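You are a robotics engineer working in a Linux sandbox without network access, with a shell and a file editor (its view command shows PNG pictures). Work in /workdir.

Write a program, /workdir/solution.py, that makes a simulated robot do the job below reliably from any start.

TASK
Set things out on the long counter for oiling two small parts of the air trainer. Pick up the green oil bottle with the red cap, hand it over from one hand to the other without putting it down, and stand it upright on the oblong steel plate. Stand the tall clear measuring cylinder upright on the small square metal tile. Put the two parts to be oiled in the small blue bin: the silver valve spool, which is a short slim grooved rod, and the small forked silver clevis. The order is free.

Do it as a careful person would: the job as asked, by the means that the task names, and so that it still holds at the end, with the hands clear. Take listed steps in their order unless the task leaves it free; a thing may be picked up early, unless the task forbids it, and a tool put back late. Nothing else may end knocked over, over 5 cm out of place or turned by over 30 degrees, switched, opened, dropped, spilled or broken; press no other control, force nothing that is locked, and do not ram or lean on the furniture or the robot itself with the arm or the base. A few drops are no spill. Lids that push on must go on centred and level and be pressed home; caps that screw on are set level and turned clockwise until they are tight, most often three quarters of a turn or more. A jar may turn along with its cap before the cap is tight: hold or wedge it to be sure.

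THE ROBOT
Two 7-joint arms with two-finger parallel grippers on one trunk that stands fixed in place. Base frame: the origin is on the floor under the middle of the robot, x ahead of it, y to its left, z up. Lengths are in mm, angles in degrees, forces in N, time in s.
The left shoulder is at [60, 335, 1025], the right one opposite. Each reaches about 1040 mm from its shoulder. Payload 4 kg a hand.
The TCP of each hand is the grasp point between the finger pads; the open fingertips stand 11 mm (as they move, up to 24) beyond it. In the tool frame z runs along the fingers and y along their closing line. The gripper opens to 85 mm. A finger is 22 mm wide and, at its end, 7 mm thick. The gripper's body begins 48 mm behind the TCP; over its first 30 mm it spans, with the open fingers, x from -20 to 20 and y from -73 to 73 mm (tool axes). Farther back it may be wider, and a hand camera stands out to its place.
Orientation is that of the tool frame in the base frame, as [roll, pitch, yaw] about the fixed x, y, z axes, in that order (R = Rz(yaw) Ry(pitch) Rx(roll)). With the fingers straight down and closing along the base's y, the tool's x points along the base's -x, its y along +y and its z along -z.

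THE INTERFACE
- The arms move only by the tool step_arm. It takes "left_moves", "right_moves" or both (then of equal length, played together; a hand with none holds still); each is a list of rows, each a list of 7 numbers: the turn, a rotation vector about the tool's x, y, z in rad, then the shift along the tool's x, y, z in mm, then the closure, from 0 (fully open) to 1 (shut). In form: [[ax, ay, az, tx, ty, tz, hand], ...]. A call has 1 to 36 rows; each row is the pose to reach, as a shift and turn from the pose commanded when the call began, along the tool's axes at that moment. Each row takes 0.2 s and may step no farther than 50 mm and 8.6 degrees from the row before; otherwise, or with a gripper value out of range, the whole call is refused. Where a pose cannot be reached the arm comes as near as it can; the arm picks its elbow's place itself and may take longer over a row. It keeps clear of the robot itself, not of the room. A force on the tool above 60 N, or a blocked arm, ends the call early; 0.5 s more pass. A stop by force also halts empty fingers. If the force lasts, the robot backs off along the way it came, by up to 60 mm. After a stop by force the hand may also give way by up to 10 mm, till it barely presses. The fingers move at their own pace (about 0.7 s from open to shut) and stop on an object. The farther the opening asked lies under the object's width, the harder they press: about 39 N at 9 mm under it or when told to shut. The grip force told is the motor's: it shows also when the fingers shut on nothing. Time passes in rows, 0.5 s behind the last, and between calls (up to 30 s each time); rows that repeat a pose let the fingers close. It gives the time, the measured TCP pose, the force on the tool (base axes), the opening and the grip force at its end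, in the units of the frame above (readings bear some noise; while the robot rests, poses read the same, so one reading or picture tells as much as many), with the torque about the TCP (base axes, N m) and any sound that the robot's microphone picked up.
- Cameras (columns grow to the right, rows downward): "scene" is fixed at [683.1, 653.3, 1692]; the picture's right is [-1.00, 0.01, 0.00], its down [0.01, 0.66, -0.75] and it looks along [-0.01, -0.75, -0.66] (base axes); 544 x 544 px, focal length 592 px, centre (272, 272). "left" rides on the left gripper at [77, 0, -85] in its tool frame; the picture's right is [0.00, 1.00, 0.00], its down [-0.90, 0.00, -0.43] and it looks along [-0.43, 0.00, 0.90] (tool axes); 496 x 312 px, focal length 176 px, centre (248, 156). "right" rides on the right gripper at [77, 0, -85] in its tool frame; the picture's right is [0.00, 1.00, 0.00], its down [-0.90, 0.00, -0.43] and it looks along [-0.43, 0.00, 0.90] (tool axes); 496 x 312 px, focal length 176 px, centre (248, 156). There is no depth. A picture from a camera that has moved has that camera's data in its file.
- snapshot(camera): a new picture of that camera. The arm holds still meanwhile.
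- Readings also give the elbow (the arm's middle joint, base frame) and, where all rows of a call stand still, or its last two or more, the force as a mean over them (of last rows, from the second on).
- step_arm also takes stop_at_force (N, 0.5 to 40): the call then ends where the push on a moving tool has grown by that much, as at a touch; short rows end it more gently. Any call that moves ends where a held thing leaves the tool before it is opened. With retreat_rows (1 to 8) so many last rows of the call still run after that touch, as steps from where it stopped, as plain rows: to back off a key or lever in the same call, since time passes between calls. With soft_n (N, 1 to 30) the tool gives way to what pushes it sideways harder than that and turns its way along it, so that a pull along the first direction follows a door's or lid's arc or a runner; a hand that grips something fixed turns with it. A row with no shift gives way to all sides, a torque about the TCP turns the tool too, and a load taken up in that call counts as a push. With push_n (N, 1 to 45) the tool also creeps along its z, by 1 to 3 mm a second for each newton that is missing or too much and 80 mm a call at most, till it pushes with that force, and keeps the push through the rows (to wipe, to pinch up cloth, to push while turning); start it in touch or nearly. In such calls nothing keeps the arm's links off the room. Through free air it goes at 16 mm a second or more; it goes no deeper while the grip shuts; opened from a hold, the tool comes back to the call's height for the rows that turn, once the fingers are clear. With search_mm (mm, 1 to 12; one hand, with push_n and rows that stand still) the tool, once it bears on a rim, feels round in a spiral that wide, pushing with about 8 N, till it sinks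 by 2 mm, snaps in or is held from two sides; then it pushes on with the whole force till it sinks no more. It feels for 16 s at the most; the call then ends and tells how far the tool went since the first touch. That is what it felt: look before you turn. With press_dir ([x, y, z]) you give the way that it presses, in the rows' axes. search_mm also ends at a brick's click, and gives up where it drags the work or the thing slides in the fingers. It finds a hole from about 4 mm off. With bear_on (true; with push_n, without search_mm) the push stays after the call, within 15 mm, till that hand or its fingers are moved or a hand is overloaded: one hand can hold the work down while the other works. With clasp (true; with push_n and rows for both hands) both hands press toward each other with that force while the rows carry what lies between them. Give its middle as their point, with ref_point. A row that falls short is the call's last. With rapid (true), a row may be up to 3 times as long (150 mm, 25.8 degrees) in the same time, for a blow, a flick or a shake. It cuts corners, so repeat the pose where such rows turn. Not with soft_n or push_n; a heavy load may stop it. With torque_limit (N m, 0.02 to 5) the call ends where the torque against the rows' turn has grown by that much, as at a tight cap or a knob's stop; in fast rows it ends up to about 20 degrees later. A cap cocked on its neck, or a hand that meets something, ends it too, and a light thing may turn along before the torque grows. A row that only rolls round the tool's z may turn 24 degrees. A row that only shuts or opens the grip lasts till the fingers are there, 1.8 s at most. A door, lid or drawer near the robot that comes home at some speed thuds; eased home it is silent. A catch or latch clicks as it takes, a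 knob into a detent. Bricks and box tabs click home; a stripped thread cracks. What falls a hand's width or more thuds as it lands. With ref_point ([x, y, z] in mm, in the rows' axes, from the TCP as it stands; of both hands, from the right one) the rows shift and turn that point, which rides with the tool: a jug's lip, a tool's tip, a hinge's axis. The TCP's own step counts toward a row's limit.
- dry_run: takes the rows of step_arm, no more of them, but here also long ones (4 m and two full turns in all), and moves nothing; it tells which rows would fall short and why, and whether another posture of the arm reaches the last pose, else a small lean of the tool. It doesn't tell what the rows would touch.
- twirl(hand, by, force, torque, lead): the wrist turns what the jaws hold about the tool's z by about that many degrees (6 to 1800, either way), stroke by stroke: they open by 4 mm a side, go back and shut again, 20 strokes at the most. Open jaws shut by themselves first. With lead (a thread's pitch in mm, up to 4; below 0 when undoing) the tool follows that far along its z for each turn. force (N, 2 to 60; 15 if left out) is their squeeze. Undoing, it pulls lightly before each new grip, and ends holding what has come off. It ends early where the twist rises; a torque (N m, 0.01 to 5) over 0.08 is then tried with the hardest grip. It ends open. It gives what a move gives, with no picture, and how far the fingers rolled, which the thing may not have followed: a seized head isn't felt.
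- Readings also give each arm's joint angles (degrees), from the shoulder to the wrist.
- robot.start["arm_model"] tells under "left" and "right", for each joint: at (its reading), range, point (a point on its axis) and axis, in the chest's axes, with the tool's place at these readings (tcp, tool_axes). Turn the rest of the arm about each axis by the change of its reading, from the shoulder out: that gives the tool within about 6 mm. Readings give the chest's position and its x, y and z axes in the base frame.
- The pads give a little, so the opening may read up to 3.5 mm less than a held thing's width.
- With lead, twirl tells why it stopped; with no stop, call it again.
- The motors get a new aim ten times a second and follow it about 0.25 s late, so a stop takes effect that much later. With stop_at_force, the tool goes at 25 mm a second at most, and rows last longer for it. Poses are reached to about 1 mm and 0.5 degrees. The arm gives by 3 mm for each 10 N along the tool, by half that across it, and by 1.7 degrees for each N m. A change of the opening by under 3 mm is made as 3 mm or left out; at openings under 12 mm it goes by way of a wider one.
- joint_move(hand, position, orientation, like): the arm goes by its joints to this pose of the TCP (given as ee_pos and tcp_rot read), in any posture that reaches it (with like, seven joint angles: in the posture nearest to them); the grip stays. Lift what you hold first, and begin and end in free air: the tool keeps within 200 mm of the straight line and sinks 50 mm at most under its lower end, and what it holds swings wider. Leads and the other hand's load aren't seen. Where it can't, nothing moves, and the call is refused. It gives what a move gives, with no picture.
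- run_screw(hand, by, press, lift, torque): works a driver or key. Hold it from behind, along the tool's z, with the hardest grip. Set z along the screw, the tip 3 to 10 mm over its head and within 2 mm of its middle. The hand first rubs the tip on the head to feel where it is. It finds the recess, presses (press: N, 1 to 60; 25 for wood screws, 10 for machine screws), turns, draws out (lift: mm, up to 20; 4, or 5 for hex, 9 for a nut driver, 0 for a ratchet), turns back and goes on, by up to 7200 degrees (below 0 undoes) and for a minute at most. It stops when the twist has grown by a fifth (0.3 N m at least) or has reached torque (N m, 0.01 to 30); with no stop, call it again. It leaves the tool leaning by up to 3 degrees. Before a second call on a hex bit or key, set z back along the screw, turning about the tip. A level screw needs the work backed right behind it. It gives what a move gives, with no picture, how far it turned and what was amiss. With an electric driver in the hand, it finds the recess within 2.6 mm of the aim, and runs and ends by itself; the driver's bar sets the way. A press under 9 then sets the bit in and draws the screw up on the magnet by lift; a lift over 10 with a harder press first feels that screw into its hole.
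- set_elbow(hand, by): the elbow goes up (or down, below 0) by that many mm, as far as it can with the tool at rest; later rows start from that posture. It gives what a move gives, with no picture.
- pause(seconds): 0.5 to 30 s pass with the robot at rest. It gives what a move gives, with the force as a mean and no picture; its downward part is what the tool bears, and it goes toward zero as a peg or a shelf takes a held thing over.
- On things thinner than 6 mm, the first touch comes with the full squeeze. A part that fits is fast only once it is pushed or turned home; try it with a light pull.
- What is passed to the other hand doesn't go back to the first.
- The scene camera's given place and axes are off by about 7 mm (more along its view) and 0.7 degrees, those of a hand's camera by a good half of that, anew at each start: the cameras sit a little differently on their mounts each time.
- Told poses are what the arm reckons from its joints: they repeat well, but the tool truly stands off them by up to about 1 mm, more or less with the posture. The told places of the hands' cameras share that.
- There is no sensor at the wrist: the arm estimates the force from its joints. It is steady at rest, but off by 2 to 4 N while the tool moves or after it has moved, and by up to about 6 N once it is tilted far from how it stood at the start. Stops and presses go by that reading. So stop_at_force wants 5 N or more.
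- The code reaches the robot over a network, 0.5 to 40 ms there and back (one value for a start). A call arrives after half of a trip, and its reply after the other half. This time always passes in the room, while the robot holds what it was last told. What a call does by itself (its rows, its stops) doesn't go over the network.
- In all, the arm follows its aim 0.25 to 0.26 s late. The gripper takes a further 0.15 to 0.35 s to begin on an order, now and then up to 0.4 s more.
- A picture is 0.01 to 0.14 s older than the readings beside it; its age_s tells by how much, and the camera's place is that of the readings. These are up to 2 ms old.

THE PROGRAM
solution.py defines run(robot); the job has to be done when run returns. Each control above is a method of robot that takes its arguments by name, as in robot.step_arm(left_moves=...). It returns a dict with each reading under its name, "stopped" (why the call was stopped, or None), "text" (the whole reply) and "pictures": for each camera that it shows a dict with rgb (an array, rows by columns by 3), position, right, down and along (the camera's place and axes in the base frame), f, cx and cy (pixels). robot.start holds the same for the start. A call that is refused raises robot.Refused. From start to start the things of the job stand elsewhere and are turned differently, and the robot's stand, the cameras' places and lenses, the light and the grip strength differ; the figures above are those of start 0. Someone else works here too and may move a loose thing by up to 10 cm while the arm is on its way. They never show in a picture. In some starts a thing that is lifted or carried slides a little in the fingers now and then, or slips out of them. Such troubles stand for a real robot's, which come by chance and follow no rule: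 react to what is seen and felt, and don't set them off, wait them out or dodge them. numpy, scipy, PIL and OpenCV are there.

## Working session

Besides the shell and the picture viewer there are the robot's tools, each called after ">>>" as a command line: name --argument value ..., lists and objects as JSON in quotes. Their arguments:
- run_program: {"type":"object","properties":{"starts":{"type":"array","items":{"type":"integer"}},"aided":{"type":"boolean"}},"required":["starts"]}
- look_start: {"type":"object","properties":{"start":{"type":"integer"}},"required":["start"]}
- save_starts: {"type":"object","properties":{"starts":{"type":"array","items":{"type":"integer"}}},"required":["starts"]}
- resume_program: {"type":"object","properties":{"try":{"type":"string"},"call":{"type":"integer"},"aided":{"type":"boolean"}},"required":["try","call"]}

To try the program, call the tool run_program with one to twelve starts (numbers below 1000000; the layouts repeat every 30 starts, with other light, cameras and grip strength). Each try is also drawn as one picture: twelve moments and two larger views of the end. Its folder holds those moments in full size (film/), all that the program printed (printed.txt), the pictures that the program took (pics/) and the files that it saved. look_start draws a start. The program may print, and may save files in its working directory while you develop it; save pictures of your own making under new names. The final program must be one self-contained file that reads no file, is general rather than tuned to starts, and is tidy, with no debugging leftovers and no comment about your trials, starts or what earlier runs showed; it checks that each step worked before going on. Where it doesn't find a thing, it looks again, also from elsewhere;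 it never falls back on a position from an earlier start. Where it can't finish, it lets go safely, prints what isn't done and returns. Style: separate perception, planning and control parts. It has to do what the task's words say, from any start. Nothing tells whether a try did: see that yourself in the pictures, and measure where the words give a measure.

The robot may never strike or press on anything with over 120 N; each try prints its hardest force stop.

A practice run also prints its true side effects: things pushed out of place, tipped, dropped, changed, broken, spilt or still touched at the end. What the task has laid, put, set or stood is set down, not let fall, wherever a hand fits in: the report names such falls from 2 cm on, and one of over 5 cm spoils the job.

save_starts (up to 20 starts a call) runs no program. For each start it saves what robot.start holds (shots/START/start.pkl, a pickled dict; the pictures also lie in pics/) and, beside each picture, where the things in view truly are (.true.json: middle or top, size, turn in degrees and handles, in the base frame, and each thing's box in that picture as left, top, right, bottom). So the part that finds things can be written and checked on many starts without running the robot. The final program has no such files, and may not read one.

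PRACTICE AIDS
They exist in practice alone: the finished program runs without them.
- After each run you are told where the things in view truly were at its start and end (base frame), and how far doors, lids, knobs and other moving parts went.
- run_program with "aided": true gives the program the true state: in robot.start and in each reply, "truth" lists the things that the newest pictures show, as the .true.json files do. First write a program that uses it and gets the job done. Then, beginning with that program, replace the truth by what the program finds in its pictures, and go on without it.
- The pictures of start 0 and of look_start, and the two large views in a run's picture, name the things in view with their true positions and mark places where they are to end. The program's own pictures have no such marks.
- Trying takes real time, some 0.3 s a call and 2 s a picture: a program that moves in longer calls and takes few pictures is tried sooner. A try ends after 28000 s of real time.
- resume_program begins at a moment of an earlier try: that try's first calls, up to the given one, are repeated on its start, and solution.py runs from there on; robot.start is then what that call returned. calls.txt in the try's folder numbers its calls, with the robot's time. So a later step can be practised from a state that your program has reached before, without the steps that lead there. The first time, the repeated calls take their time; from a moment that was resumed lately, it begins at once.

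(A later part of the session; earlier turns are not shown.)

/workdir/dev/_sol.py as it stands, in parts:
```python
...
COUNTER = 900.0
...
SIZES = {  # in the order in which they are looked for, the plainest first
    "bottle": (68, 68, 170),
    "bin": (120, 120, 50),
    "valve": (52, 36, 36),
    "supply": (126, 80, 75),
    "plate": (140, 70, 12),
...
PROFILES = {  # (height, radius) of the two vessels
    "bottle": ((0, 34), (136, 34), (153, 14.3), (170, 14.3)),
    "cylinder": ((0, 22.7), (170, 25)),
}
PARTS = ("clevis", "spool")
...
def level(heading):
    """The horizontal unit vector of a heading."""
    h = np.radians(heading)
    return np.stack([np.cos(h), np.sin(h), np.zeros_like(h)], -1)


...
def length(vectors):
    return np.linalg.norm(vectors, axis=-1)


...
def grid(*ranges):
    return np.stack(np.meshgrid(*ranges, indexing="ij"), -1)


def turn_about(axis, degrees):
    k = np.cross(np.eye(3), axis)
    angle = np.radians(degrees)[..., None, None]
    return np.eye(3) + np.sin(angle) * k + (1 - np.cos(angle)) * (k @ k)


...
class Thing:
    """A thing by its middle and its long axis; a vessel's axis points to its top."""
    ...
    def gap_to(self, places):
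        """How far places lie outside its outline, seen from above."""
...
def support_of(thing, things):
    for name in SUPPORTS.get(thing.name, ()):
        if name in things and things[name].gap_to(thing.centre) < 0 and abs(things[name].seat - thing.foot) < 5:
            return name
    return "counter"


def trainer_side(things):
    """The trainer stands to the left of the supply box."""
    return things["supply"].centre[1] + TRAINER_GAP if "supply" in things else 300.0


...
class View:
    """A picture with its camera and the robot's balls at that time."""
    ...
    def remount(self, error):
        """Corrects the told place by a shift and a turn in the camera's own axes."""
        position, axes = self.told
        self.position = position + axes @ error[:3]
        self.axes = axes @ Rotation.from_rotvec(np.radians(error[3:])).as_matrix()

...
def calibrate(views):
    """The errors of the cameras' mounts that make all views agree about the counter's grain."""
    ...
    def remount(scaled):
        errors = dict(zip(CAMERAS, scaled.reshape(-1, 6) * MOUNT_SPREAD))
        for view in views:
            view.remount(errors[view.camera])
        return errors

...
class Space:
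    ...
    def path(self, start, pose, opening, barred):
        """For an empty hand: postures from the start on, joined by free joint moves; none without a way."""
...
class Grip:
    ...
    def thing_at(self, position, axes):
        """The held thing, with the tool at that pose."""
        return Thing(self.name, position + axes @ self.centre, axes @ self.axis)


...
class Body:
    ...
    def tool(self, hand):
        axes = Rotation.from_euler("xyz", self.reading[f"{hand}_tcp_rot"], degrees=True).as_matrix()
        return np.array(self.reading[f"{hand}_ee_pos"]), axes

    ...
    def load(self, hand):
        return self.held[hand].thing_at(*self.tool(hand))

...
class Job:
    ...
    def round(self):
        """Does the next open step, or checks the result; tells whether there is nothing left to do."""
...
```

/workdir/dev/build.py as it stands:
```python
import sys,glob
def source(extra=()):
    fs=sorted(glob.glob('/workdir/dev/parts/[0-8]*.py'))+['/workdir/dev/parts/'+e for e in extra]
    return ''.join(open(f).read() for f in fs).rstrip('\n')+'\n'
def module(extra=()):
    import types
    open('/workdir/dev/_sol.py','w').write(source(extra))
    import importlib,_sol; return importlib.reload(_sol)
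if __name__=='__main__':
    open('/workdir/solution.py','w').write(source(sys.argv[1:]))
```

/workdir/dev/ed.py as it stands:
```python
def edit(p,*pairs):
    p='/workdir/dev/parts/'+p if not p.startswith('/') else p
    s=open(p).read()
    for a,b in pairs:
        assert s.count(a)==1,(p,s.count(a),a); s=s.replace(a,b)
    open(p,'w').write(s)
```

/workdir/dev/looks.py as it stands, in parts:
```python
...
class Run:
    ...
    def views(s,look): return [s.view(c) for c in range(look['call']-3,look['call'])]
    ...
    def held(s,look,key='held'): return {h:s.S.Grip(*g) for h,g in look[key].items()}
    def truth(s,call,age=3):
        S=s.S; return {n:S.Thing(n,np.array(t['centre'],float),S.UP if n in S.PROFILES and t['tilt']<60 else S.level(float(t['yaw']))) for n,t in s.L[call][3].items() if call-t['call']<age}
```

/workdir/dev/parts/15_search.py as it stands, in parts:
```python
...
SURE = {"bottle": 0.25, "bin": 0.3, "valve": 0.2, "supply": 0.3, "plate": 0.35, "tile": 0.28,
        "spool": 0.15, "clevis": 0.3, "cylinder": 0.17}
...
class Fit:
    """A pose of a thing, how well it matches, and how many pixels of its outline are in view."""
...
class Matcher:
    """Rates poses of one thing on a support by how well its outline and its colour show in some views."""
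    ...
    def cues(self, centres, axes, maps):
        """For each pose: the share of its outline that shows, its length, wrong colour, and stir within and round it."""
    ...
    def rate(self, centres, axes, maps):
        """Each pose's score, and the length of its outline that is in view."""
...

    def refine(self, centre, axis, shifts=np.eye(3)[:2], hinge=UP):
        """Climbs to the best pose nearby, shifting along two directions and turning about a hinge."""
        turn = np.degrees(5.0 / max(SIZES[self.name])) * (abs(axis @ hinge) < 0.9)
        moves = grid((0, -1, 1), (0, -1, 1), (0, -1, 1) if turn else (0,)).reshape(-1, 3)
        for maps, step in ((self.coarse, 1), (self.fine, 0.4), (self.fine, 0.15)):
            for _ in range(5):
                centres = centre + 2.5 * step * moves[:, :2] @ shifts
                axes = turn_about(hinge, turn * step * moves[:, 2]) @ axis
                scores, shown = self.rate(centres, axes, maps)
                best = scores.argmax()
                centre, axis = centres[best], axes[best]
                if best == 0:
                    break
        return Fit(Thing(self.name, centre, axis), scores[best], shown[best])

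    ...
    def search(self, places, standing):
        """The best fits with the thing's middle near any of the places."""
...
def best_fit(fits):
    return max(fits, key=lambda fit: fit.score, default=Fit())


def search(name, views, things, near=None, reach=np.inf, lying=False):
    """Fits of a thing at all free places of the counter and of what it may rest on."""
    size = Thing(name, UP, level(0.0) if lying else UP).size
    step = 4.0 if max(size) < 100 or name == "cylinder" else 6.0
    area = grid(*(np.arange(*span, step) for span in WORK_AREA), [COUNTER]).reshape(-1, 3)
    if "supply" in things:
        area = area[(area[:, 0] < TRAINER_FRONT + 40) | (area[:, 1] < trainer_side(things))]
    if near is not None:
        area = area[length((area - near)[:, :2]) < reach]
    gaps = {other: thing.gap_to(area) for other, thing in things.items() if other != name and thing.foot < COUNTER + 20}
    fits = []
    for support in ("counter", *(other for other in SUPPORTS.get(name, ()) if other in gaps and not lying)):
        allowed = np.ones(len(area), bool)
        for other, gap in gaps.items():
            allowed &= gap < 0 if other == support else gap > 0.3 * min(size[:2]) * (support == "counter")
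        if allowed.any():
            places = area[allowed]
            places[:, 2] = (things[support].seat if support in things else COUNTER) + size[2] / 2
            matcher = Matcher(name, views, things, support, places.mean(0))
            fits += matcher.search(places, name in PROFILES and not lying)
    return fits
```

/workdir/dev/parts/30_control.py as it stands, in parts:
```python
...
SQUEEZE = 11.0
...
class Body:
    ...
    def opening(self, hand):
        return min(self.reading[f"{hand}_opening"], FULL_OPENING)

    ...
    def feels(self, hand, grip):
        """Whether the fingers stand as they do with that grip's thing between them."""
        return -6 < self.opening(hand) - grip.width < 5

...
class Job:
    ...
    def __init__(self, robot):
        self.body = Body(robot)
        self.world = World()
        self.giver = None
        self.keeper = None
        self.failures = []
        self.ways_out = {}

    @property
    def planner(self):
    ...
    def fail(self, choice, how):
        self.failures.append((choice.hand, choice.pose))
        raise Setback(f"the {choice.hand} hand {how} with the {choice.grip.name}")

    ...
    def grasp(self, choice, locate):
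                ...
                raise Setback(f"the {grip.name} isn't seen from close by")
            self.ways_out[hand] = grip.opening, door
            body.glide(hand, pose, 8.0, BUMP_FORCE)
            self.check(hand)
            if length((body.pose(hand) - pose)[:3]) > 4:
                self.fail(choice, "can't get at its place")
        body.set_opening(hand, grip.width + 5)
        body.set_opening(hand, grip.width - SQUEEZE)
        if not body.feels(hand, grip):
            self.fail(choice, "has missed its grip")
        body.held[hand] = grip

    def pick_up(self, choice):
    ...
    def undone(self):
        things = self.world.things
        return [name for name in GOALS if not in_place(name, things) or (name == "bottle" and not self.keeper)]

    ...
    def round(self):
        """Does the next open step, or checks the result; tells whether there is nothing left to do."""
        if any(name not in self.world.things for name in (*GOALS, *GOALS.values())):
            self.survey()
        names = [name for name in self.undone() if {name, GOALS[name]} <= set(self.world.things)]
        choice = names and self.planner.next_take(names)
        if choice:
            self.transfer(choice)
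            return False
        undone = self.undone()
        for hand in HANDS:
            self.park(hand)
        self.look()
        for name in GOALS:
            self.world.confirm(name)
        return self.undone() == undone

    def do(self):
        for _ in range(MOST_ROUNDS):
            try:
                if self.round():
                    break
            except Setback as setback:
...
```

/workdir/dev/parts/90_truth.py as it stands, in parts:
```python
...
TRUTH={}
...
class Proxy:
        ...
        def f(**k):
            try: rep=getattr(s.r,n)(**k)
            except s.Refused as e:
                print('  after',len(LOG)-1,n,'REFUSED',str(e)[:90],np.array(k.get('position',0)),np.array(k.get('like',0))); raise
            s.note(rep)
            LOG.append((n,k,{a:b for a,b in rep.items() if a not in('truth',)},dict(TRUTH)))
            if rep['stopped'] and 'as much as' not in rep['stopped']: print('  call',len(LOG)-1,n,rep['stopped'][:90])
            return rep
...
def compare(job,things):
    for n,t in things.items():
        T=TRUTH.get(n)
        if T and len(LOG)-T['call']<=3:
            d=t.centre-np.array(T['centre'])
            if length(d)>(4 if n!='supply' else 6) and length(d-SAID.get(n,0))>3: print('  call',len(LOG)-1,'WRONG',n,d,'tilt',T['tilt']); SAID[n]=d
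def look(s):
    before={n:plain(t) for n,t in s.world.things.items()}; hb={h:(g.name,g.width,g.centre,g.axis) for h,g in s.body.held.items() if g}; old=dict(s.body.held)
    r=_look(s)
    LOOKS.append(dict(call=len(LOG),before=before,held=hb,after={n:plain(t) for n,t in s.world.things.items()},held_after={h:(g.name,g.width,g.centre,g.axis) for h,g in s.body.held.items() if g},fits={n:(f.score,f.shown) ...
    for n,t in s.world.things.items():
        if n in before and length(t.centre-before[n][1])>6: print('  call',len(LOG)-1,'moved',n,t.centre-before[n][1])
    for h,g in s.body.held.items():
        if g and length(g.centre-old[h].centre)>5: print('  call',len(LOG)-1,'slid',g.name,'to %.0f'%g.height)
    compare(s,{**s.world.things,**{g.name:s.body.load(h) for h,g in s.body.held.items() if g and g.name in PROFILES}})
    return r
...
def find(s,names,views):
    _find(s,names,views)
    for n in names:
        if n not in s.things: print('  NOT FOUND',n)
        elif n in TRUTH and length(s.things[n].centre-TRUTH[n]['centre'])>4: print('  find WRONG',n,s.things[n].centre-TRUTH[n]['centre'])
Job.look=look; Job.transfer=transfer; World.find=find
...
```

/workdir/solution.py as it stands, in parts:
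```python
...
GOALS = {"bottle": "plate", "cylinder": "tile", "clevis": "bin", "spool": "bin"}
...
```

```bash
cd /workdir/dev; cp -r parts /tmp/parts_bak3; cat > parts/17_world.py <<'E'
# --------------------------------------------------------------------------
# Perception: keeping track of the things
# --------------------------------------------------------------------------

MOVED_AT_MOST = 135.0
WELL_SHOWN = 50.0
CLOSELY_SHOWN = 150.0
BYSTANDERS = ("supply", "valve")


def clearly_better(new, old):
    """Whether a fit beats another; the farther off it is, the better it has to match."""
    distance = min(length(new.thing.centre - old.thing.centre), 90)
    return new.score > (1.1 + distance / 100) * max(old.score, 0) + 0.02


class World:
    """What the pictures have shown of the things and of the cameras."""

    def __init__(self):
        self.mounts = {}
        self.things = {}
        self.gone = {}
        self.refuted = []

    def view(self, camera, picture, balls):
        view = View(camera, picture, balls)
        view.remount(self.mounts.get(camera, np.zeros(6)))
        return view

    def best_real(self, fits):
        """The best fit, but rather not one at a place where a close look has shown nothing."""
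        def refuted(thing):
            return any(ghost.name == thing.name and length(ghost.centre - thing.centre) < 15 for ghost in self.refuted)

        return max(fits, key=lambda fit: (fit.sure and not refuted(fit.thing), fit.score), default=Fit())

    def find(self, names, views):
        """Searches the whole counter for things; the first views also tell how the cameras are mounted."""
        self.mounts = self.mounts or calibrate(views)
        for name in names:
            fit = self.best_real(search(name, views, self.things))
            if name in PROFILES and fit.score < 1.5 * SURE[name]:
                fit = self.best_real([*search(name, views, self.things, lying=True), *filter(None, [fit])])
            if fit.sure:
                self.things[name] = fit.thing

    def follow(self, name, views, loads):
        """Keeps a thing where it was, unless the views show it better close by or plainly elsewhere."""
        thing, others = self.things[name], {**self.things, **loads}
        matcher = Matcher(name, views, others, support_of(thing, self.things), thing.centre)
        old, new = matcher.fit(thing), matcher.refine(thing.centre, thing.axis)
        occupied = matcher.occupied(thing)
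        self.gone[name] = old.shown > WELL_SHOWN and new.score < 0.5 * SURE[name] and not occupied
        if new.sure and new.shown > CLOSELY_SHOWN and clearly_better(new, old) and name not in BYSTANDERS:
            self.things[name] = new.thing
        if old.shown > WELL_SHOWN and new.score < (0.5 if occupied else 1.3) * SURE[name]:
            found = self.best_real(search(name, views, others, thing.centre, MOVED_AT_MOST))
            if found.score > (2.0 if occupied else 1.2) * SURE[name] and clearly_better(found, new):
                self.things[name], self.gone[name] = found.thing, False

    def update(self, views, loads):
        """Follows all things, and tells whether any has changed its place."""
        before = dict(self.things)
        for name in SIZES:
            if name in self.things:
                self.follow(name, views, loads)
        return any(self.things[name] is not thing for name, thing in before.items())

    def forget(self, name):
        if name in self.things:
            self.refuted.append(self.things.pop(name))

    def confirm(self, name):
        """Forgets a thing if the last look has shown its place without it; tells whether it is still known."""
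        if self.gone.get(name):
            self.forget(name)
        return name in self.things

    def in_hand(self, vessel, axes, views):
        """A held vessel as the views show it: it may have slid or tilted between the pads."""
        ahead = np.cross(vessel.axis, axes[:, 1])
        matcher = Matcher(vessel.name, views, {}, None, vessel.centre)
        slides = grid(np.arange(-12.0, 91, 3), np.arange(-9, 10, 3), np.arange(-15, 16, 3)).reshape(-1, 3)
        centres = vessel.centre + slides[:, :2] @ np.array([-vessel.axis, ahead])
        tilts = turn_about(axes[:, 1], slides[:, 2]) @ vessel.axis
        starts = np.argsort(-matcher.rate(centres, tilts, matcher.coarse)[0])[:4]
        new = best_fit(matcher.refine(centre, axis, np.array([vessel.axis, ahead]), axes[:, 1])
                       for centre, axis in [(vessel.centre, vessel.axis), *zip(centres[starts], tilts[starts])])
        return new.thing if new.score > max(0.7 * SURE[vessel.name], 1.12 * matcher.fit(vessel).score + 0.02) else vessel


E
python3 - <<'E'
from ed import edit
edit('15_search.py',
('''    def refine(self, centre''','''    def occupied(self, thing):
        """Whether a small part's place is as busy as it is with the part there, even if its outline is faint."""
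        return self.name in PARTS and self.cues(thing.centre[None], thing.axis[None], self.fine)[3][0] > 0.5

    def refine(self, centre'''),
('''    gaps = {other: thing.gap_to(area) for other, thing in things.items() if other != name and thing.foot < COUNTER + 20}
''','''    gaps = {other: thing.gap_to(area) for other, thing in things.items() if other != name and thing.foot < COUNTER + 2}
'''))
E
cat > t_replay.py <<'E'
"""replays the looks of runs through the tracker: false alarms with true beliefs; recall with displaced beliefs"""
import build,looks,sys,glob,os,pickle,time,numpy as np
S=build.module(); np.set_printoptions(precision=1,suppress=True,linewidth=200)
def one(run):
    R=looks.Run(S,run); rng=np.random.default_rng(0); out=[]; B=R.things(R.looks[0]); W=S.World(); t0=time.process_time(); spent=0
    for li,lk in enumerate(R.looks):
        call=lk['call']-1; T=R.truth(call,9999); fresh=R.truth(call,3); V=R.views(lk); held=R.held(lk,'held_after'); names={g.name for g in held.values()}
        T['supply']=B['supply']; T['valve']=B['valve']
        loads={g.name:g.thing_at(*R.tool(call,h)) for h,g in held.items()}; things={n:t for n,t in T.items() if n not in names}
        things={n:(t if n in B and n in S.BYSTANDERS else S.Thing(n,t.centre+1.5*S.level(rng.uniform(0,360)),t.axis)) for n,t in things.items()}
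        W.things=dict(things); t0=time.process_time(); W.update(V,loads); spent+=time.process_time()-t0
        tcps=[R.tool(call,h)[0] for h in S.HANDS]
        for n,t in things.items():
            if n not in fresh or (n in S.PROFILES and not t.standing): continue
            d=S.length(W.things[n].centre-T[n].centre); near=min(S.length(p-t.centre) for p in tcps)
            out.append(dict(kind='stay',run=run,call=call,name=n,d=d,gone=bool(W.gone[n]),near=near,sup=S.support_of(t,things)))
        for n,t in things.items():
            if n not in fresh or (n in S.PROFILES and not t.standing) or S.support_of(t,things) not in('counter','supply'): continue
            near=min(S.length(p-t.centre) for p in tcps)
            if (near>190 and li%6) or any(S.support_of(o,things)==n for o in things.values()): continue
            for k in range(30):
                dist=rng.uniform(25,100); c=t.centre+dist*S.level(rng.uniform(0,360)); p=S.Thing(n,c,t.axis if t.standing else S.level(t.yaw+rng.uniform(-15,15)))
                sup=S.support_of(t,things)
                if (things[sup].gap_to(c)<-10 if sup!='counter' else c[0]>470 and all(o.gap_to(c)>max(S.SIZES[n][:2])/2 for m,o in things.items() if m!=n) and c[1]<S.trainer_side(things)-50):
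                    W.things={**things,n:p}; W.follow(n,V,loads)
                    out.append(dict(kind='move',run=run,call=call,name=n,d=S.length(W.things[n].centre-T[n].centre),went=S.length(W.things[n].centre-c),dist=dist,gone=bool(W.gone[n]),near=near)); break
    print(run,'cpu per look %.2f'%(spent/len(R.looks)),flush=True)
    return out
def report(D):
    for n in S.SIZES:
        A=[r for r in D if r['name']==n and r['kind']=='stay']
        bad=[r for r in A if r['d']>6]; gone=[r for r in A if r['gone']]
        print(n,len(A),'false moves',[(r['run'][-3:],r['call'],round(r['d'])) for r in bad][:8],len(bad),'false gone',[(r['run'][-3:],r['call'],round(r['near'])) for r in gone][:6],len(gone))
        for lo,hi in((0,190),(190,1e9)):
            M=[r for r in D if r['name']==n and r['kind']=='move' and lo<r['near']<=hi]
            if M: print('    near' if lo==0 else '    far ',len(M),'found',sum(r['d']<7 for r in M),'gone',sum(r['d']>=7 and r['gone'] for r in M),'wrong jump',sum(r['d']>=7 and r['went']>20 for r in M),'missed',[(r['run'][-3:],r['call'],round(r['dist'])) for r in M if r['d']>=7 and not r['gone']][:6*(lo==0)])
if __name__=='__main__':
    from multiprocessing import Pool
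    runs=[os.path.basename(r) for a in sys.argv[1:] for r in sorted(glob.glob('/workdir/runs/'+a))]
    with Pool(2) as p: D=sum(p.map(one,runs,1),[])
    pickle.dump(D,open('/tmp/replay.pkl','wb')); report(D)
E
export OMP_NUM_THREADS=1 OPENBLAS_NUM_THREADS=1; time python3 t_replay.py '00[78]_*'
```

```text
008_start1 cpu per look 1.15
007_start0 cpu per look 1.03
008_start2 cpu per look 0.71
008_start3 cpu per look 0.92
008_start4 cpu per look 0.60
008_start5 cpu per look 0.66
008_start8 cpu per look 0.97
bottle 266 false moves [] 0 false gone [] 0
    near 27 found 25 gone 1 wrong jump 0 missed [('rt8', 211, 52)]
    far  8 found 7 gone 0 wrong jump 0 missed []
bin 391 false moves [] 0 false gone [] 0
    near 23 found 22 gone 0 wrong jump 0 missed [('rt5', 251, 25)]
    far  47 found 45 gone 0 wrong jump 0 missed []
valve 215 false moves [] 0 false gone [] 0
    near 16 found 9 gone 1 wrong jump 5 missed [('rt2', 44, 80), ('rt2', 48, 30), ('rt2', 52, 47), ('rt2', 179, 45), ('rt2', 183, 75), ('rt2', 191, 72)]
    far  30 found 23 gone 0 wrong jump 5 missed []
supply 170 false moves [] 0 false gone [] 0
    near 7 found 6 gone 0 wrong jump 1 missed [('rt3', 248, 57)]
    far  4 found 3 gone 0 wrong jump 0 missed []
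plate 409 false moves [] 0 false gone [('rt3', 181, 268)] 1
    near 48 found 38 gone 4 wrong jump 0 missed [('rt0', 115, 77), ('rt1', 99, 84), ('rt1', 103, 85), ('rt2', 187, 95), ('rt4', 90, 81), ('rt4', 102, 99)]
    far  26 found 24 gone 1 wrong jump 0 missed []
tile 409 false moves [] 0 false gone [] 0
    near 67 found 62 gone 2 wrong jump 0 missed [('rt1', 138, 73), ('rt2', 68, 63), ('rt8', 148, 75)]
    far  42 found 41 gone 0 wrong jump 0 missed []
clevis 386 false moves [] 0 false gone [] 0
    near 85 found 38 gone 35 wrong jump 1 missed [('rt0', 82, 70), ('rt1', 49, 27), ('rt1', 53, 67), ('rt1', 73, 38), ('rt1', 81, 83), ('rt2', 125, 73)]
    far  37 found 10 gone 25 wrong jump 0 missed []
spool 384 false moves [('rt1', 142, 6), ('rt1', 146, 6), ('rt1', 153, 7), ('rt5', 21, 7), ('rt5', 25, 7), ('rt5', 29, 7), ('rt5', 33, 7), ('rt5', 40, 7)] 45 false gone [] 0
    near 18 found 16 gone 0 wrong jump 0 missed [('rt1', 202, 39), ('rt1', 205, 40)]
    far  61 found 35 gone 2 wrong jump 3 missed []
cylinder 358 false moves [('rt0', 238, 9)] 1 false gone [] 0
    near 96 found 87 gone 4 wrong jump 0 missed [('rt0', 90, 61), ('rt0', 99, 98), ('rt2', 163, 54), ('rt3', 95, 63), ('rt3', 111, 59)]
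    far  26 found 23 gone 0 wrong jump 0 missed []
real	5m53.519s
user	9m47.660s
sys	0m12.431s
```

```bash
cd /workdir/dev; python3 - <<'E'
import pickle,numpy as np
D=pickle.load(open('/tmp/replay.pkl','rb'))
for run in sorted({r['run'] for r in D}):
    print(run,[(r['call'],round(r['near']),round(r['d'],1)) for r in D if r['run']==run and r['name']=='spool' and r['kind']=='stay' and (r['near']<200 or r['d']>5)][-14:])
E
python3 crops.py 008_start5:25:spool:sl 008_start5:293:spool:sl 008_start1:146:spool:sl 008_start1:202:spool:sl 008_start1:205:spool:sl 008_start1:33:spool:sl
```

```text
007_start0 [(234, 166, np.float64(3.6)), (238, 97, np.float64(0.5)), (242, 48, np.float64(0.1)), (267, 98, np.float64(0.7))]
008_start1 [(142, 270, np.float64(6.1)), (146, 263, np.float64(6.4)), (153, 310, np.float64(6.6)), (202, 155, np.float64(1.5)), (205, 153, np.float64(1.5))]
008_start2 [(282, 170, np.float64(0.6)), (286, 96, np.float64(1.1)), (290, 48, np.float64(0.6)), (311, 94, np.float64(1.5))]
008_start3 [(237, 98, np.float64(0.9)), (241, 49, np.float64(0.3)), (262, 102, np.float64(0.5))]
008_start4 [(212, 153, np.float64(1.4)), (216, 99, np.float64(1.5)), (220, 49, np.float64(1.5)), (241, 115, np.float64(1.5))]
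008_start5 [(216, 225, np.float64(6.7)), (220, 196, np.float64(1.4)), (227, 198, np.float64(0.8)), (236, 365, np.float64(6.8)), (240, 474, np.float64(6.6)), (244, 473, np.float64(6.6)), (251, 476, np.float64(6.6)), (255, 359, np.float64(6.6)), (259, 325, np.float64(6.7)), (265, 327, np.float64(6.7)), (270, 154, np.float64(0.9)), (274, 99, np.float64(0.4)), (278, 49, np.float64(0.2)), (299, 99, np.float64(0.5))]
008_start8 [(361, 97, np.float64(0.2)), (365, 49, np.float64(2.0)), (394, 99, np.float64(4.6))]
```

View /workdir/dev/m0.png

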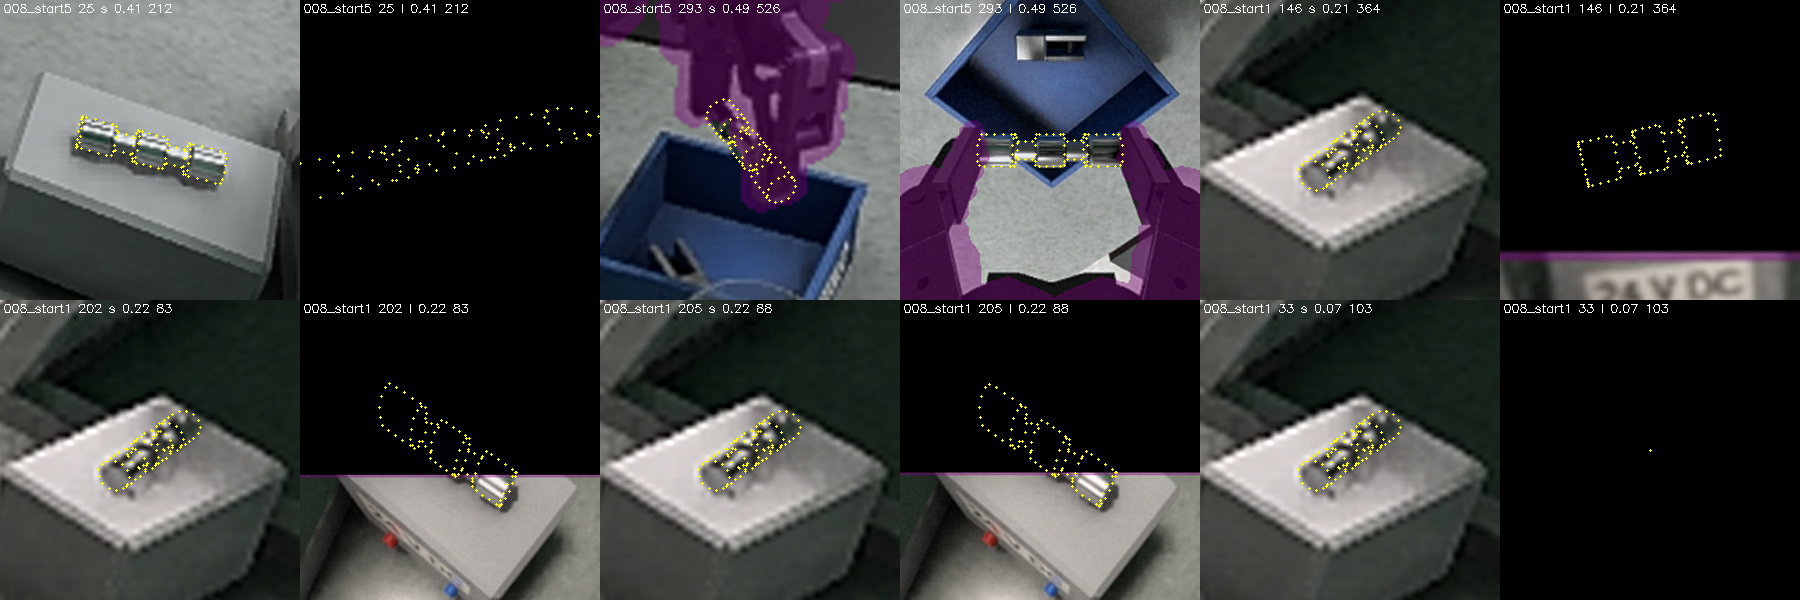

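```bash
cd /workdir/dev; python3 - <<'E'
from ed import edit
edit('17_world.py',
('''        occupied = matcher.occupied(thing)
        self.gone[name] = old.shown > WELL_SHOWN and new.score < 0.5 * SURE[name] and not occupied
        if new.sure and new.shown > CLOSELY_SHOWN and clearly_better(new, old) and name not in BYSTANDERS:
            self.things[name] = new.thing
        if old.shown > WELL_SHOWN and new.score < (0.5 if occupied else 1.3) * SURE[name]:
            found = self.best_real(search(name, views, others, thing.centre, MOVED_AT_MOST))
            if found.score > (2.0 if occupied else 1.2) * SURE[name] and clearly_better(found, new):
                self.things[name], self.gone[name] = found.thing, False
''','''        occupied = matcher.occupied(thing)
        self.gone[name] = old.shown > WELL_SHOWN and new.score < 0.5 * SURE[name] and not occupied
        close = new.shown > 3 * WELL_SHOWN and min(length(view.position - thing.centre) for view in views) < CLOSE_BY
        if close and new.sure and clearly_better(new, old) and name not in BYSTANDERS:
            self.things[name] = new.thing
        if old.shown > WELL_SHOWN and new.score < (0.5 if occupied and not close else 1.3) * SURE[name]:
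            found = self.best_real(search(name, views, others, thing.centre, MOVED_AT_MOST))
            needed = 2.0 if occupied else 0.75 if self.gone[name] else 1.1
            if found.score > needed * SURE[name] and clearly_better(found, new):
                self.things[name], self.gone[name] = found.thing, False
'''),
('CLOSELY_SHOWN = 150.0','CLOSE_BY = 350.0'))
edit('30_control.py',
('''        if not body.feels(hand, grip):
            self.fail(choice, "has missed its grip")''','''        if not body.feels(hand, grip):
            if body.opening(hand) < grip.width - SQUEEZE + 3:
                self.world.forget(grip.name)
            self.fail(choice, "has missed its grip")'''),
('''        self.failures = []
        self.ways_out = {}
''','''        self.failures = []
        self.ways_out = {}
        self.second_thoughts = 2
'''),
('''        for name in GOALS:
            self.world.confirm(name)
        return self.undone() == undone
''','''        for name in GOALS:
            self.world.confirm(name)
        if undone and self.second_thoughts:
            self.second_thoughts -= 1
            for name in undone:
                self.world.things.pop(name, None)
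            return False
        return self.undone() == undone
'''))
s=open('parts/90_truth.py').read()
s=s.replace("if length(d)>(4 if n!='supply' else 6) and","if n not in BYSTANDERS and length(d)>6 and").replace("fits={n:(f.score,f.shown) for n,f in s.world.fits.items()}","fits={}").replace("elif n in TRUTH and length(s.things[n].centre-TRUTH[n]['centre'])>4:","elif n in TRUTH and length(s.things[n].centre-TRUTH[n]['centre'])>7:").replace("length(t.centre-before[n][1])>6","length(t.centre-before[n][1])>9")
open('parts/90_truth.py','w').write(s)
E
python3 build.py 90_truth.py; python3 -c "import ast;ast.parse(open('/workdir/solution.py').read())"
```

```text
(no output)
```

>>> run_program --starts '[1,6,7,9,10,11,12,13]' --aided true

```text
start 1: the program ran to its end; ended at 315 s after 240 calls; force stops 0; side effects: none; picture: runs/009_start1/film.png
truly, at the start (base frame, mm): air tool oil can middle [774.0, -285.0, 985.0], turned -71.0 degrees; steel slide plate middle [883.0, -119.0, 906.0], turned 22.0 degrees; measuring cylinder middle [606.0, 44.0, 985.0], turned 35.0 degrees; polished metal tile middle [856.0, 67.0, 904.0], turned 80.0 degrees; valve spool middle [879.0, 320.0, 983.0], turned -90.0 degrees; rod clevis middle [607.0, -262.0, 910.0], turned -138.0 degrees
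truly, at the end (base frame, mm): air tool oil can middle [881.0, -121.0, 997.0], turned -143.0 degrees; steel slide plate middle [883.0, -119.0, 906.0], turned 22.0 degrees; measuring cylinder middle [858.0, 67.0, 994.0], turned 28.0 degrees; polished metal tile middle [856.0, 67.0, 904.0], turned 80.0 degrees; valve spool middle [725.0, 212.0, 911.0], turned -41.0 degrees; bin blue top [719.0, 206.0, 903.0], turned -86.0 degrees; rod clevis middle [709.0, 186.0, 913.0], turned -41.0 degrees; counter reset button middle [703.0, 470.0, 1108.0], slid to -0.0 (shut 0.0, open 5.0); relay box stop button middle [703.0, 525.0, 1108.0], slid to -0.0 (shut 0.0, open 5.0); relay box start button middle [703.0, 580.0, 1108.0], slid to -0.0 (shut 0.0, open 5.0)
truly, parts that move: counter reset button slides from 0 (shut) to 5 (open) mm: -0 at the start, -0 to -0 on the way, -0 at the end; relay box stop button slides from 0 (shut) to 5 (open) mm: -0 at the start, -0 to -0 on the way, -0 at the end; relay box start button slides from 0 (shut) to 5 (open) mm: -0 at the start, -0 to -0 on the way, -0 at the end; fourth cupboard right door turns from 0 (shut) to 100 (open) degrees: 0 at the start, 0 to 0 on the way, 0 at the end; air trainer valve lever turns from -28 (shut) to 28 (open) degrees: -28 at the start, -28 to -28 on the way, -28 at the end
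17 clevis l 4 
59 bottle l 7 
153 cylinder r 36 
  call 189 WRONG spool [ 0.4 -7.1  0. ] tilt 0
200 spool l 7 
calls 241 looks 47 cpu 89

start 6: the program ran to its end; ended at 687 s after 500 calls; force stops 0; side effects: clevis was dropped, not set down; rod clevis was let fall 6 cm into its place; picture: runs/009_start6/film.png
truly, at the start (base frame, mm): air tool oil can middle [545.0, -572.0, 985.0], turned -22.0 degrees; steel slide plate middle [701.0, -252.0, 906.0], turned 170.0 degrees; measuring cylinder middle [475.0, -455.0, 985.0], turned 160.0 degrees; polished metal tile middle [867.0, -40.0, 904.0], turned -99.0 degrees; valve spool middle [780.0, 217.0, 983.0], turned -90.0 degrees; bin blue top [499.0, -129.0, 903.0], turned 101.0 degrees; rod clevis middle [468.0, -8.0, 910.0], turned -74.0 degrees; parts bin middle [499.0, -129.0, 925.0], turned 101.0 degrees
truly, at the end (base frame, mm): air tool oil can middle [699.0, -255.0, 997.0], turned -13.0 degrees; steel slide plate middle [701.0, -252.0, 906.0], turned 170.0 degrees; measuring cylinder middle [867.0, -40.0, 994.0], turned -177.0 degrees; polished metal tile middle [867.0, -40.0, 904.0], turned -99.0 degrees; valve spool middle [483.0, -136.0, 911.0], turned -78.0 degrees; bin blue top [508.0, -128.0, 903.0], turned 102.0 degrees; rod clevis middle [510.0, -131.0, 913.0], turned -91.0 degrees; counter reset button middle [703.0, 470.0, 1108.0], slid to -0.0 (shut 0.0, open 5.0); relay box stop button middle [703.0, 525.0, 1108.0], slid to -0.0 (shut 0.0, open 5.0); relay box start button middle [703.0, 580.0, 1108.0], slid to -0.0 (shut 0.0, open 5.0)
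truly, parts that move: counter reset button slides from 0 (shut) to 5 (open) mm: -0 at the start, -0 to -0 on the way, -0 at the end; relay box stop button slides from 0 (shut) to 5 (open) mm: -0 at the start, -0 to -0 on the way, -0 at the end; relay box start button slides from 0 (shut) to 5 (open) mm: -0 at the start, -0 to -0 on the way, -0 at the end; air motor lever turns from -28 (shut) to 28 (open) degrees: 0 at the start, 0 to 0 on the way, 0 at the end; fourth cupboard right door turns from 0 (shut) to 100 (open) degrees: 0 at the start, 0 to 0 on the way, 0 at the end
17 bottle r 11 
133 cylinder l 36 
200 clevis l 33 
  call 225 step_arm stopped in row 6 (left hand): the held thing left the tool; the commanded pose is now the 
Planning anew: the left hand has no hold of the clevis.
249 clevis l 22 
  call 270 step_arm stopped in row 4 (left hand): the held thing left the tool; the commanded pose is now the 
Planning anew: the left hand has no hold of the clevis.
295 clevis l 22 
  call 312 moved clevis [ 55.4 -59.9   0. ]
Planning anew: the clevis isn't where it was.
316 clevis l 34 
  call 329 step_arm stopped in row 4 (left hand): the held thing left the tool; the commanded pose is now the 
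Planning anew: the left hand has no hold of the clevis.
354 clevis l 34 
  call 375 step_arm stopped in row 4 (left hand): the held thing left the tool; the commanded pose is now the 
Planning anew: the left hand has no hold of the clevis.
400 clevis l 34 
  call 425 step_arm stopped in row 15 (left hand): the held thing left the tool; the commanded pose is now the
Planning anew: the left hand has no hold of the clevis.
  call 430 moved bin [9.4 0.9 0. ]
450 spool l -2 
calls 501 looks 82 cpu 189

start 7: the program ran to its end; ended at 316 s after 251 calls; force stops 0; side effects: none; picture: runs/009_start7/film.png
truly, at the start (base frame, mm): air tool oil can middle [710.0, -389.0, 985.0], turned 22.0 degrees; steel slide plate middle [699.0, -172.0, 906.0], turned 85.0 degrees; measuring cylinder middle [452.0, -401.0, 985.0], turned 15.0 degrees; polished metal tile middle [599.0, -185.0, 904.0], turned -87.0 degrees; valve spool middle [670.0, 320.0, 983.0], turned -90.0 degrees; bin blue top [476.0, -3.0, 903.0], turned -99.0 degrees; rod clevis middle [563.0, 104.0, 910.0], turned 53.0 degrees; parts bin middle [476.0, -3.0, 925.0], turned -99.0 degrees; power supply box middle [666.0, 320.0, 937.0], turned -98.0 degrees
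truly, at the end (base frame, mm): air tool oil can middle [699.0, -173.0, 997.0], turned 125.0 degrees; steel slide plate middle [699.0, -172.0, 906.0], turned 85.0 degrees; measuring cylinder middle [601.0, -186.0, 994.0], turned 41.0 degrees; polished metal tile middle [599.0, -185.0, 904.0], turned -87.0 degrees; valve spool middle [489.0, 5.0, 911.0], turned -55.0 degrees; bin blue top [476.0, -3.0, 903.0], turned -99.0 degrees; rod clevis middle [457.0, -18.0, 913.0], turned -55.0 degrees; counter reset button middle [703.0, 470.0, 1108.0], slid to -0.0 (shut 0.0, open 5.0); relay box stop button middle [703.0, 525.0, 1108.0], slid to -0.0 (shut 0.0, open 5.0); relay box start button middle [703.0, 580.0, 1108.0], slid to -0.0 (shut 0.0, open 5.0); power supply box middle [666.0, 320.0, 937.0], turned -98.0 degrees; valve body middle [670.0, -480.0, 917.0], turned -90.0 degrees
truly, parts that move: counter reset button slides from 0 (shut) to 5 (open) mm: -0 at the start, -0 to -0 on the way, -0 at the end; relay box stop button slides from 0 (shut) to 5 (open) mm: -0 at the start, -0 to -0 on the way, -0 at the end; relay box start button slides from 0 (shut) to 5 (open) mm: -0 at the start, -0 to -0 on the way, -0 at the end; fourth cupboard left door turns from 0 (shut) to 100 (open) degrees: 0 at the start, 0 to 0 on the way, 0 at the end
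  NOT FOUND tile
  find WRONG tile [ 0.4 -7.6  0.5]
35 bottle r 17 
  call 39 WRONG tile [ 0.4 -7.6  0.5] tilt 0
128 cylinder l 34 
179 clevis l 12 
213 spool l 19 
calls 252 looks 46 cpu 81

start 9: the program ran to its end; ended at 296 s after 247 calls; force stops 0; side effects: none; picture: runs/009_start9/film.png
truly, at the start (base frame, mm): air tool oil can middle [633.0, -407.0, 985.0], turned 45.0 degrees; steel slide plate middle [897.0, -154.0, 906.0], turned 149.0 degrees; measuring cylinder middle [503.0, -158.0, 985.0], turned 126.0 degrees; polished metal tile middle [636.0, -3.0, 904.0], turned -132.0 degrees; valve spool middle [707.0, 320.0, 983.0], turned -90.0 degrees; bin blue top [572.0, 153.0, 903.0], turned -96.0 degrees; rod clevis middle [540.0, -27.0, 910.0], turned 20.0 degrees; parts bin middle [572.0, 153.0, 925.0], turned -96.0 degrees
truly, at the end (base frame, mm): air tool oil can middle [897.0, -150.0, 997.0], turned -15.0 degrees; steel slide plate middle [897.0, -154.0, 906.0], turned 149.0 degrees; measuring cylinder middle [636.0, -3.0, 994.0], turned 144.0 degrees; polished metal tile middle [636.0, -3.0, 904.0], turned -132.0 degrees; valve spool middle [548.0, 158.0, 911.0], turned -97.0 degrees; bin blue top [572.0, 154.0, 903.0], turned -96.0 degrees; rod clevis middle [589.0, 149.0, 913.0], turned 129.0 degrees; relay box stop button middle [703.0, 525.0, 1108.0], slid to -0.0 (shut 0.0, open 5.0); relay box start button middle [703.0, 580.0, 1108.0], slid to -0.0 (shut 0.0, open 5.0); parts bin middle [572.0, 154.0, 925.0], turned -96.0 degrees
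truly, parts that move: relay box stop button slides from 0 (shut) to 5 (open) mm: -0 at the start, -0 to -0 on the way, -0 at the end; relay box start button slides from 0 (shut) to 5 (open) mm: -0 at the start, -0 to -0 on the way, -0 at the end; relay box power switch turns from 0 (shut) to 90 (open) degrees: 0 at the start, 0 to 0 on the way, 0 at the end; counter reset button slides from 0 (shut) to 5 (open) mm: -0 at the start, -0 to -0 on the way, -0 at the end; fourth cupboard left door turns from 0 (shut) to 100 (open) degrees: 0 at the start, 0 to 0 on the way, 0 at the end
17 clevis l 28 
59 cylinder l 36 
102 bottle l 10 
204 spool l 7 
calls 248 looks 49 cpu 75

start 10: the program ran to its end; ended at 358 s after 250 calls; force stops 0; side effects: none; picture: runs/009_start10/film.png
truly, at the start (base frame, mm): air tool oil can middle [794.0, -535.0, 985.0], turned -152.0 degrees; steel slide plate middle [833.0, -169.0, 906.0], turned 12.0 degrees; measuring cylinder middle [552.0, -162.0, 985.0], turned 170.0 degrees; polished metal tile middle [696.0, -79.0, 904.0], turned -93.0 degrees; valve spool middle [880.0, 270.0, 983.0], turned -90.0 degrees; bin blue top [584.0, 86.0, 903.0], turned 157.0 degrees; rod clevis middle [707.0, -318.0, 910.0], turned -28.0 degrees; parts bin middle [584.0, 86.0, 925.0], turned 157.0 degrees
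truly, at the end (base frame, mm): air tool oil can middle [838.0, -174.0, 997.0], turned -77.0 degrees; steel slide plate middle [833.0, -169.0, 906.0], turned 12.0 degrees; measuring cylinder middle [697.0, -79.0, 994.0], turned -177.0 degrees; polished metal tile middle [696.0, -79.0, 904.0], turned -93.0 degrees; valve spool middle [594.0, 107.0, 911.0], turned -23.0 degrees; bin blue top [584.0, 86.0, 903.0], turned 157.0 degrees; rod clevis middle [565.0, 68.0, 913.0], turned -29.0 degrees; counter reset button middle [703.0, 420.0, 1108.0], slid to -0.0 (shut 0.0, open 5.0); relay box stop button middle [703.0, 475.0, 1108.0], slid to -0.0 (shut 0.0, open 5.0); relay box start button middle [703.0, 530.0, 1108.0], slid to -0.0 (shut 0.0, open 5.0); relay box power switch middle [709.0, 610.0, 1148.0], turned to 0.0 degrees (shut 0.0, open 90.0)
truly, parts that move: relay box stop button slides from 0 (shut) to 5 (open) mm: -0 at the start, -0 to -0 on the way, -0 at the end; counter reset button slides from 0 (shut) to 5 (open) mm: -0 at the start, -0 to -0 on the way, -0 at the end; relay box start button slides from 0 (shut) to 5 (open) mm: -0 at the start, -0 to -0 on the way, -0 at the end; relay box power switch turns from 0 (shut) to 90 (open) degrees: 0 at the start, 0 to 0 on the way, 0 at the end
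17 bottle r 2 
117 cylinder l 36 
  call 149 WRONG plate [ 2.5 -5.5  0. ] tilt 0
164 clevis r 15 
205 spool l 2 
calls 251 looks 49 cpu 115

start 11: the program ran to its end; ended at 320 s after 251 calls; force stops 0; side effects: none; picture: runs/009_start11/film.png
truly, at the start (base frame, mm): air tool oil can middle [698.0, -484.0, 985.0], turned 2.0 degrees; steel slide plate middle [888.0, 63.0, 906.0], turned 82.0 degrees; measuring cylinder middle [524.0, -334.0, 985.0], turned -85.0 degrees; polished metal tile middle [789.0, -173.0, 904.0], turned -141.0 degrees; valve spool middle [930.0, 320.0, 983.0], turned -90.0 degrees; bin blue top [662.0, 215.0, 903.0], turned -145.0 degrees; rod clevis middle [640.0, -135.0, 910.0], turned -47.0 degrees; parts bin middle [662.0, 215.0, 925.0], turned -145.0 degrees; counter reset button middle [753.0, 470.0, 1108.0], slid to -0.0 (shut 0.0, open 5.0)
truly, at the end (base frame, mm): air tool oil can middle [888.0, 64.0, 997.0], turned 164.0 degrees; steel slide plate middle [888.0, 63.0, 906.0], turned 82.0 degrees; measuring cylinder middle [790.0, -174.0, 994.0], turned -80.0 degrees; polished metal tile middle [789.0, -173.0, 904.0], turned -141.0 degrees; valve spool middle [654.0, 219.0, 911.0], turned -100.0 degrees; bin blue top [662.0, 215.0, 903.0], turned -145.0 degrees; rod clevis middle [690.0, 219.0, 913.0], turned -56.0 degrees; counter reset button middle [753.0, 470.0, 1108.0], slid to -0.0 (shut 0.0, open 5.0)
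truly, parts that move: counter reset button slides from 0 (shut) to 5 (open) mm: -0 at the start, -0 to -0 on the way, -0 at the end
  find WRONG plate [ -4.4 -23.9   0. ]
17 cylinder l 36 
  call 22 moved plate [ 3.9 24.8  0. ]
68 bottle r 14 
174 clevis l 10 
212 spool l -2 
calls 252 looks 50 cpu 97

start 12: the program ran to its end; ended at 394 s after 309 calls; force stops 0; side effects: none; picture: runs/009_start12/film.png
truly, at the start (base frame, mm): air tool oil can middle [489.0, -401.0, 985.0], turned -20.0 degrees; steel slide plate middle [835.0, -37.0, 906.0], turned 141.0 degrees; measuring cylinder middle [508.0, -97.0, 985.0], turned -42.0 degrees; polished metal tile middle [681.0, 25.0, 904.0], turned 70.0 degrees; valve spool middle [780.0, 208.0, 983.0], turned -90.0 degrees; bin blue top [480.0, 157.0, 903.0], turned -37.0 degrees; rod clevis middle [660.0, -238.0, 910.0], turned -73.0 degrees; parts bin middle [480.0, 157.0, 925.0], turned -37.0 degrees
truly, at the end (base frame, mm): air tool oil can middle [834.0, -37.0, 997.0], turned -70.0 degrees; steel slide plate middle [835.0, -37.0, 906.0], turned 141.0 degrees; measuring cylinder middle [681.0, 26.0, 994.0], turned -52.0 degrees; polished metal tile middle [681.0, 25.0, 904.0], turned 70.0 degrees; valve spool middle [497.0, 161.0, 911.0], turned -82.0 degrees; bin blue top [480.0, 157.0, 903.0], turned -37.0 degrees; rod clevis middle [458.0, 151.0, 913.0], turned -83.0 degrees; counter reset button middle [703.0, 470.0, 1108.0], slid to -0.0 (shut 0.0, open 5.0); relay box stop button middle [703.0, 525.0, 1108.0], slid to -0.0 (shut 0.0, open 5.0); parts bin middle [480.0, 157.0, 925.0], turned -37.0 degrees; relay box start button middle [703.0, 580.0, 1108.0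], slid to -0.0 (shut 0.0, open 5.0)
truly, parts that move: counter reset button slides from 0 (shut) to 5 (open) mm: -0 at the start, -0 to -0 on the way, -0 at the end; relay box stop button slides from 0 (shut) to 5 (open) mm: -0 at the start, -0 to -0 on the way, -0 at the end; relay box start button slides from 0 (shut) to 5 (open) mm: -0 at the start, -0 to -0 on the way, -0 at the end; shock absorber rod slides from 0 (shut) to 23 (open) mm: -0 at the start, -0 to -0 on the way, -0 at the end; fourth cupboard left door turns from 0 (shut) to 100 (open) degrees: 0 at the start, 0 to 0 on the way, 0 at the end
17 cylinder l 33 
  call 41 slid cylinder to 125
64 bottle l 18 
  call 88 slid bottle to 120
  call 142 slid bottle to 88
  call 142 WRONG bottle [ 1.4  6.9 -0.5] tilt 0
  call 150 slid bottle to 86
173 clevis r 19 
215 spool l 1 
  call 241 step_arm stopped in row 14 (left hand): the held thing left the tool; the commanded pose is now the
Planning anew: the left hand has no hold of the spool.
267 spool l 28 
calls 310 looks 58 cpu 107

start 13: the program ran to its end; ended at 470 s after 355 calls; force stops 0; side effects: none; picture: runs/009_start13/film.png
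truly, at the start (base frame, mm): air tool oil can middle [643.0, -292.0, 985.0], turned -6.0 degrees; steel slide plate middle [746.0, -81.0, 906.0], turned -19.0 degrees; measuring cylinder middle [556.0, -356.0, 985.0], turned 174.0 degrees; polished metal tile middle [843.0, 55.0, 904.0], turned 162.0 degrees; valve spool middle [905.0, 320.0, 983.0], turned -90.0 degrees; bin blue top [456.0, 120.0, 903.0], turned 0.0 degrees; rod clevis middle [465.0, -17.0, 910.0], turned -83.0 degrees; parts bin middle [456.0, 120.0, 925.0], turned 0.0 degrees
truly, at the end (base frame, mm): air tool oil can middle [746.0, -80.0, 997.0], turned 168.0 degrees; steel slide plate middle [746.0, -81.0, 906.0], turned -19.0 degrees; measuring cylinder middle [843.0, 55.0, 994.0], turned -178.0 degrees; polished metal tile middle [843.0, 55.0, 904.0], turned 162.0 degrees; valve spool middle [440.0, 140.0, 911.0], turned -135.0 degrees; bin blue top [456.0, 120.0, 903.0], turned 0.0 degrees; rod clevis middle [479.0, 105.0, 913.0], turned -90.0 degrees; counter reset button middle [703.0, 470.0, 1108.0], slid to -0.0 (shut 0.0, open 5.0); relay box stop button middle [703.0, 525.0, 1108.0], slid to -0.0 (shut 0.0, open 5.0); relay box start button middle [703.0, 580.0, 1108.0], slid to -0.0 (shut 0.0, open 5.0); parts bin middle [456.0, 120.0, 925.0], turned 0.0 degrees
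truly, parts that move: counter reset button slides from 0 (shut) to 5 (open) mm: -0 at the start, -0 to -0 on the way, -0 at the end; relay box stop button slides from 0 (shut) to 5 (open) mm: -0 at the start, -0 to -0 on the way, -0 at the end; relay box start button slides from 0 (shut) to 5 (open) mm: -0 at the start, -0 to -0 on the way, -0 at the end; drop weight latch handle turns from 0 (shut) to 90 (open) degrees: 0 at the start, 0 to 0 on the way, 0 at the end; relay box power switch turns from 0 (shut) to 90 (open) degrees: 0 at the start, 0 to 0 on the way, 0 at the end; fourth cupboard left door turns from 0 (shut) to 100 (open) degrees: 0 at the start, 0 to 0 on the way, 0 at the end
17 bottle r 19 
121 cylinder l 36 
  call 173 slid cylinder to 97
188 clevis l 16 
  call 209 step_arm stopped in row 4 (left hand): the held thing left the tool; the commanded pose is now the 
Planning anew: the left hand has no hold of the clevis.
233 clevis l 15 
263 spool l -2 
  call 284 step_arm stopped in row 7 (left hand): the held thing left the tool; the commanded pose is now the 
Planning anew: the left hand has no hold of the spool.
309 spool l 31 
calls 356 looks 64 cpu 123
```

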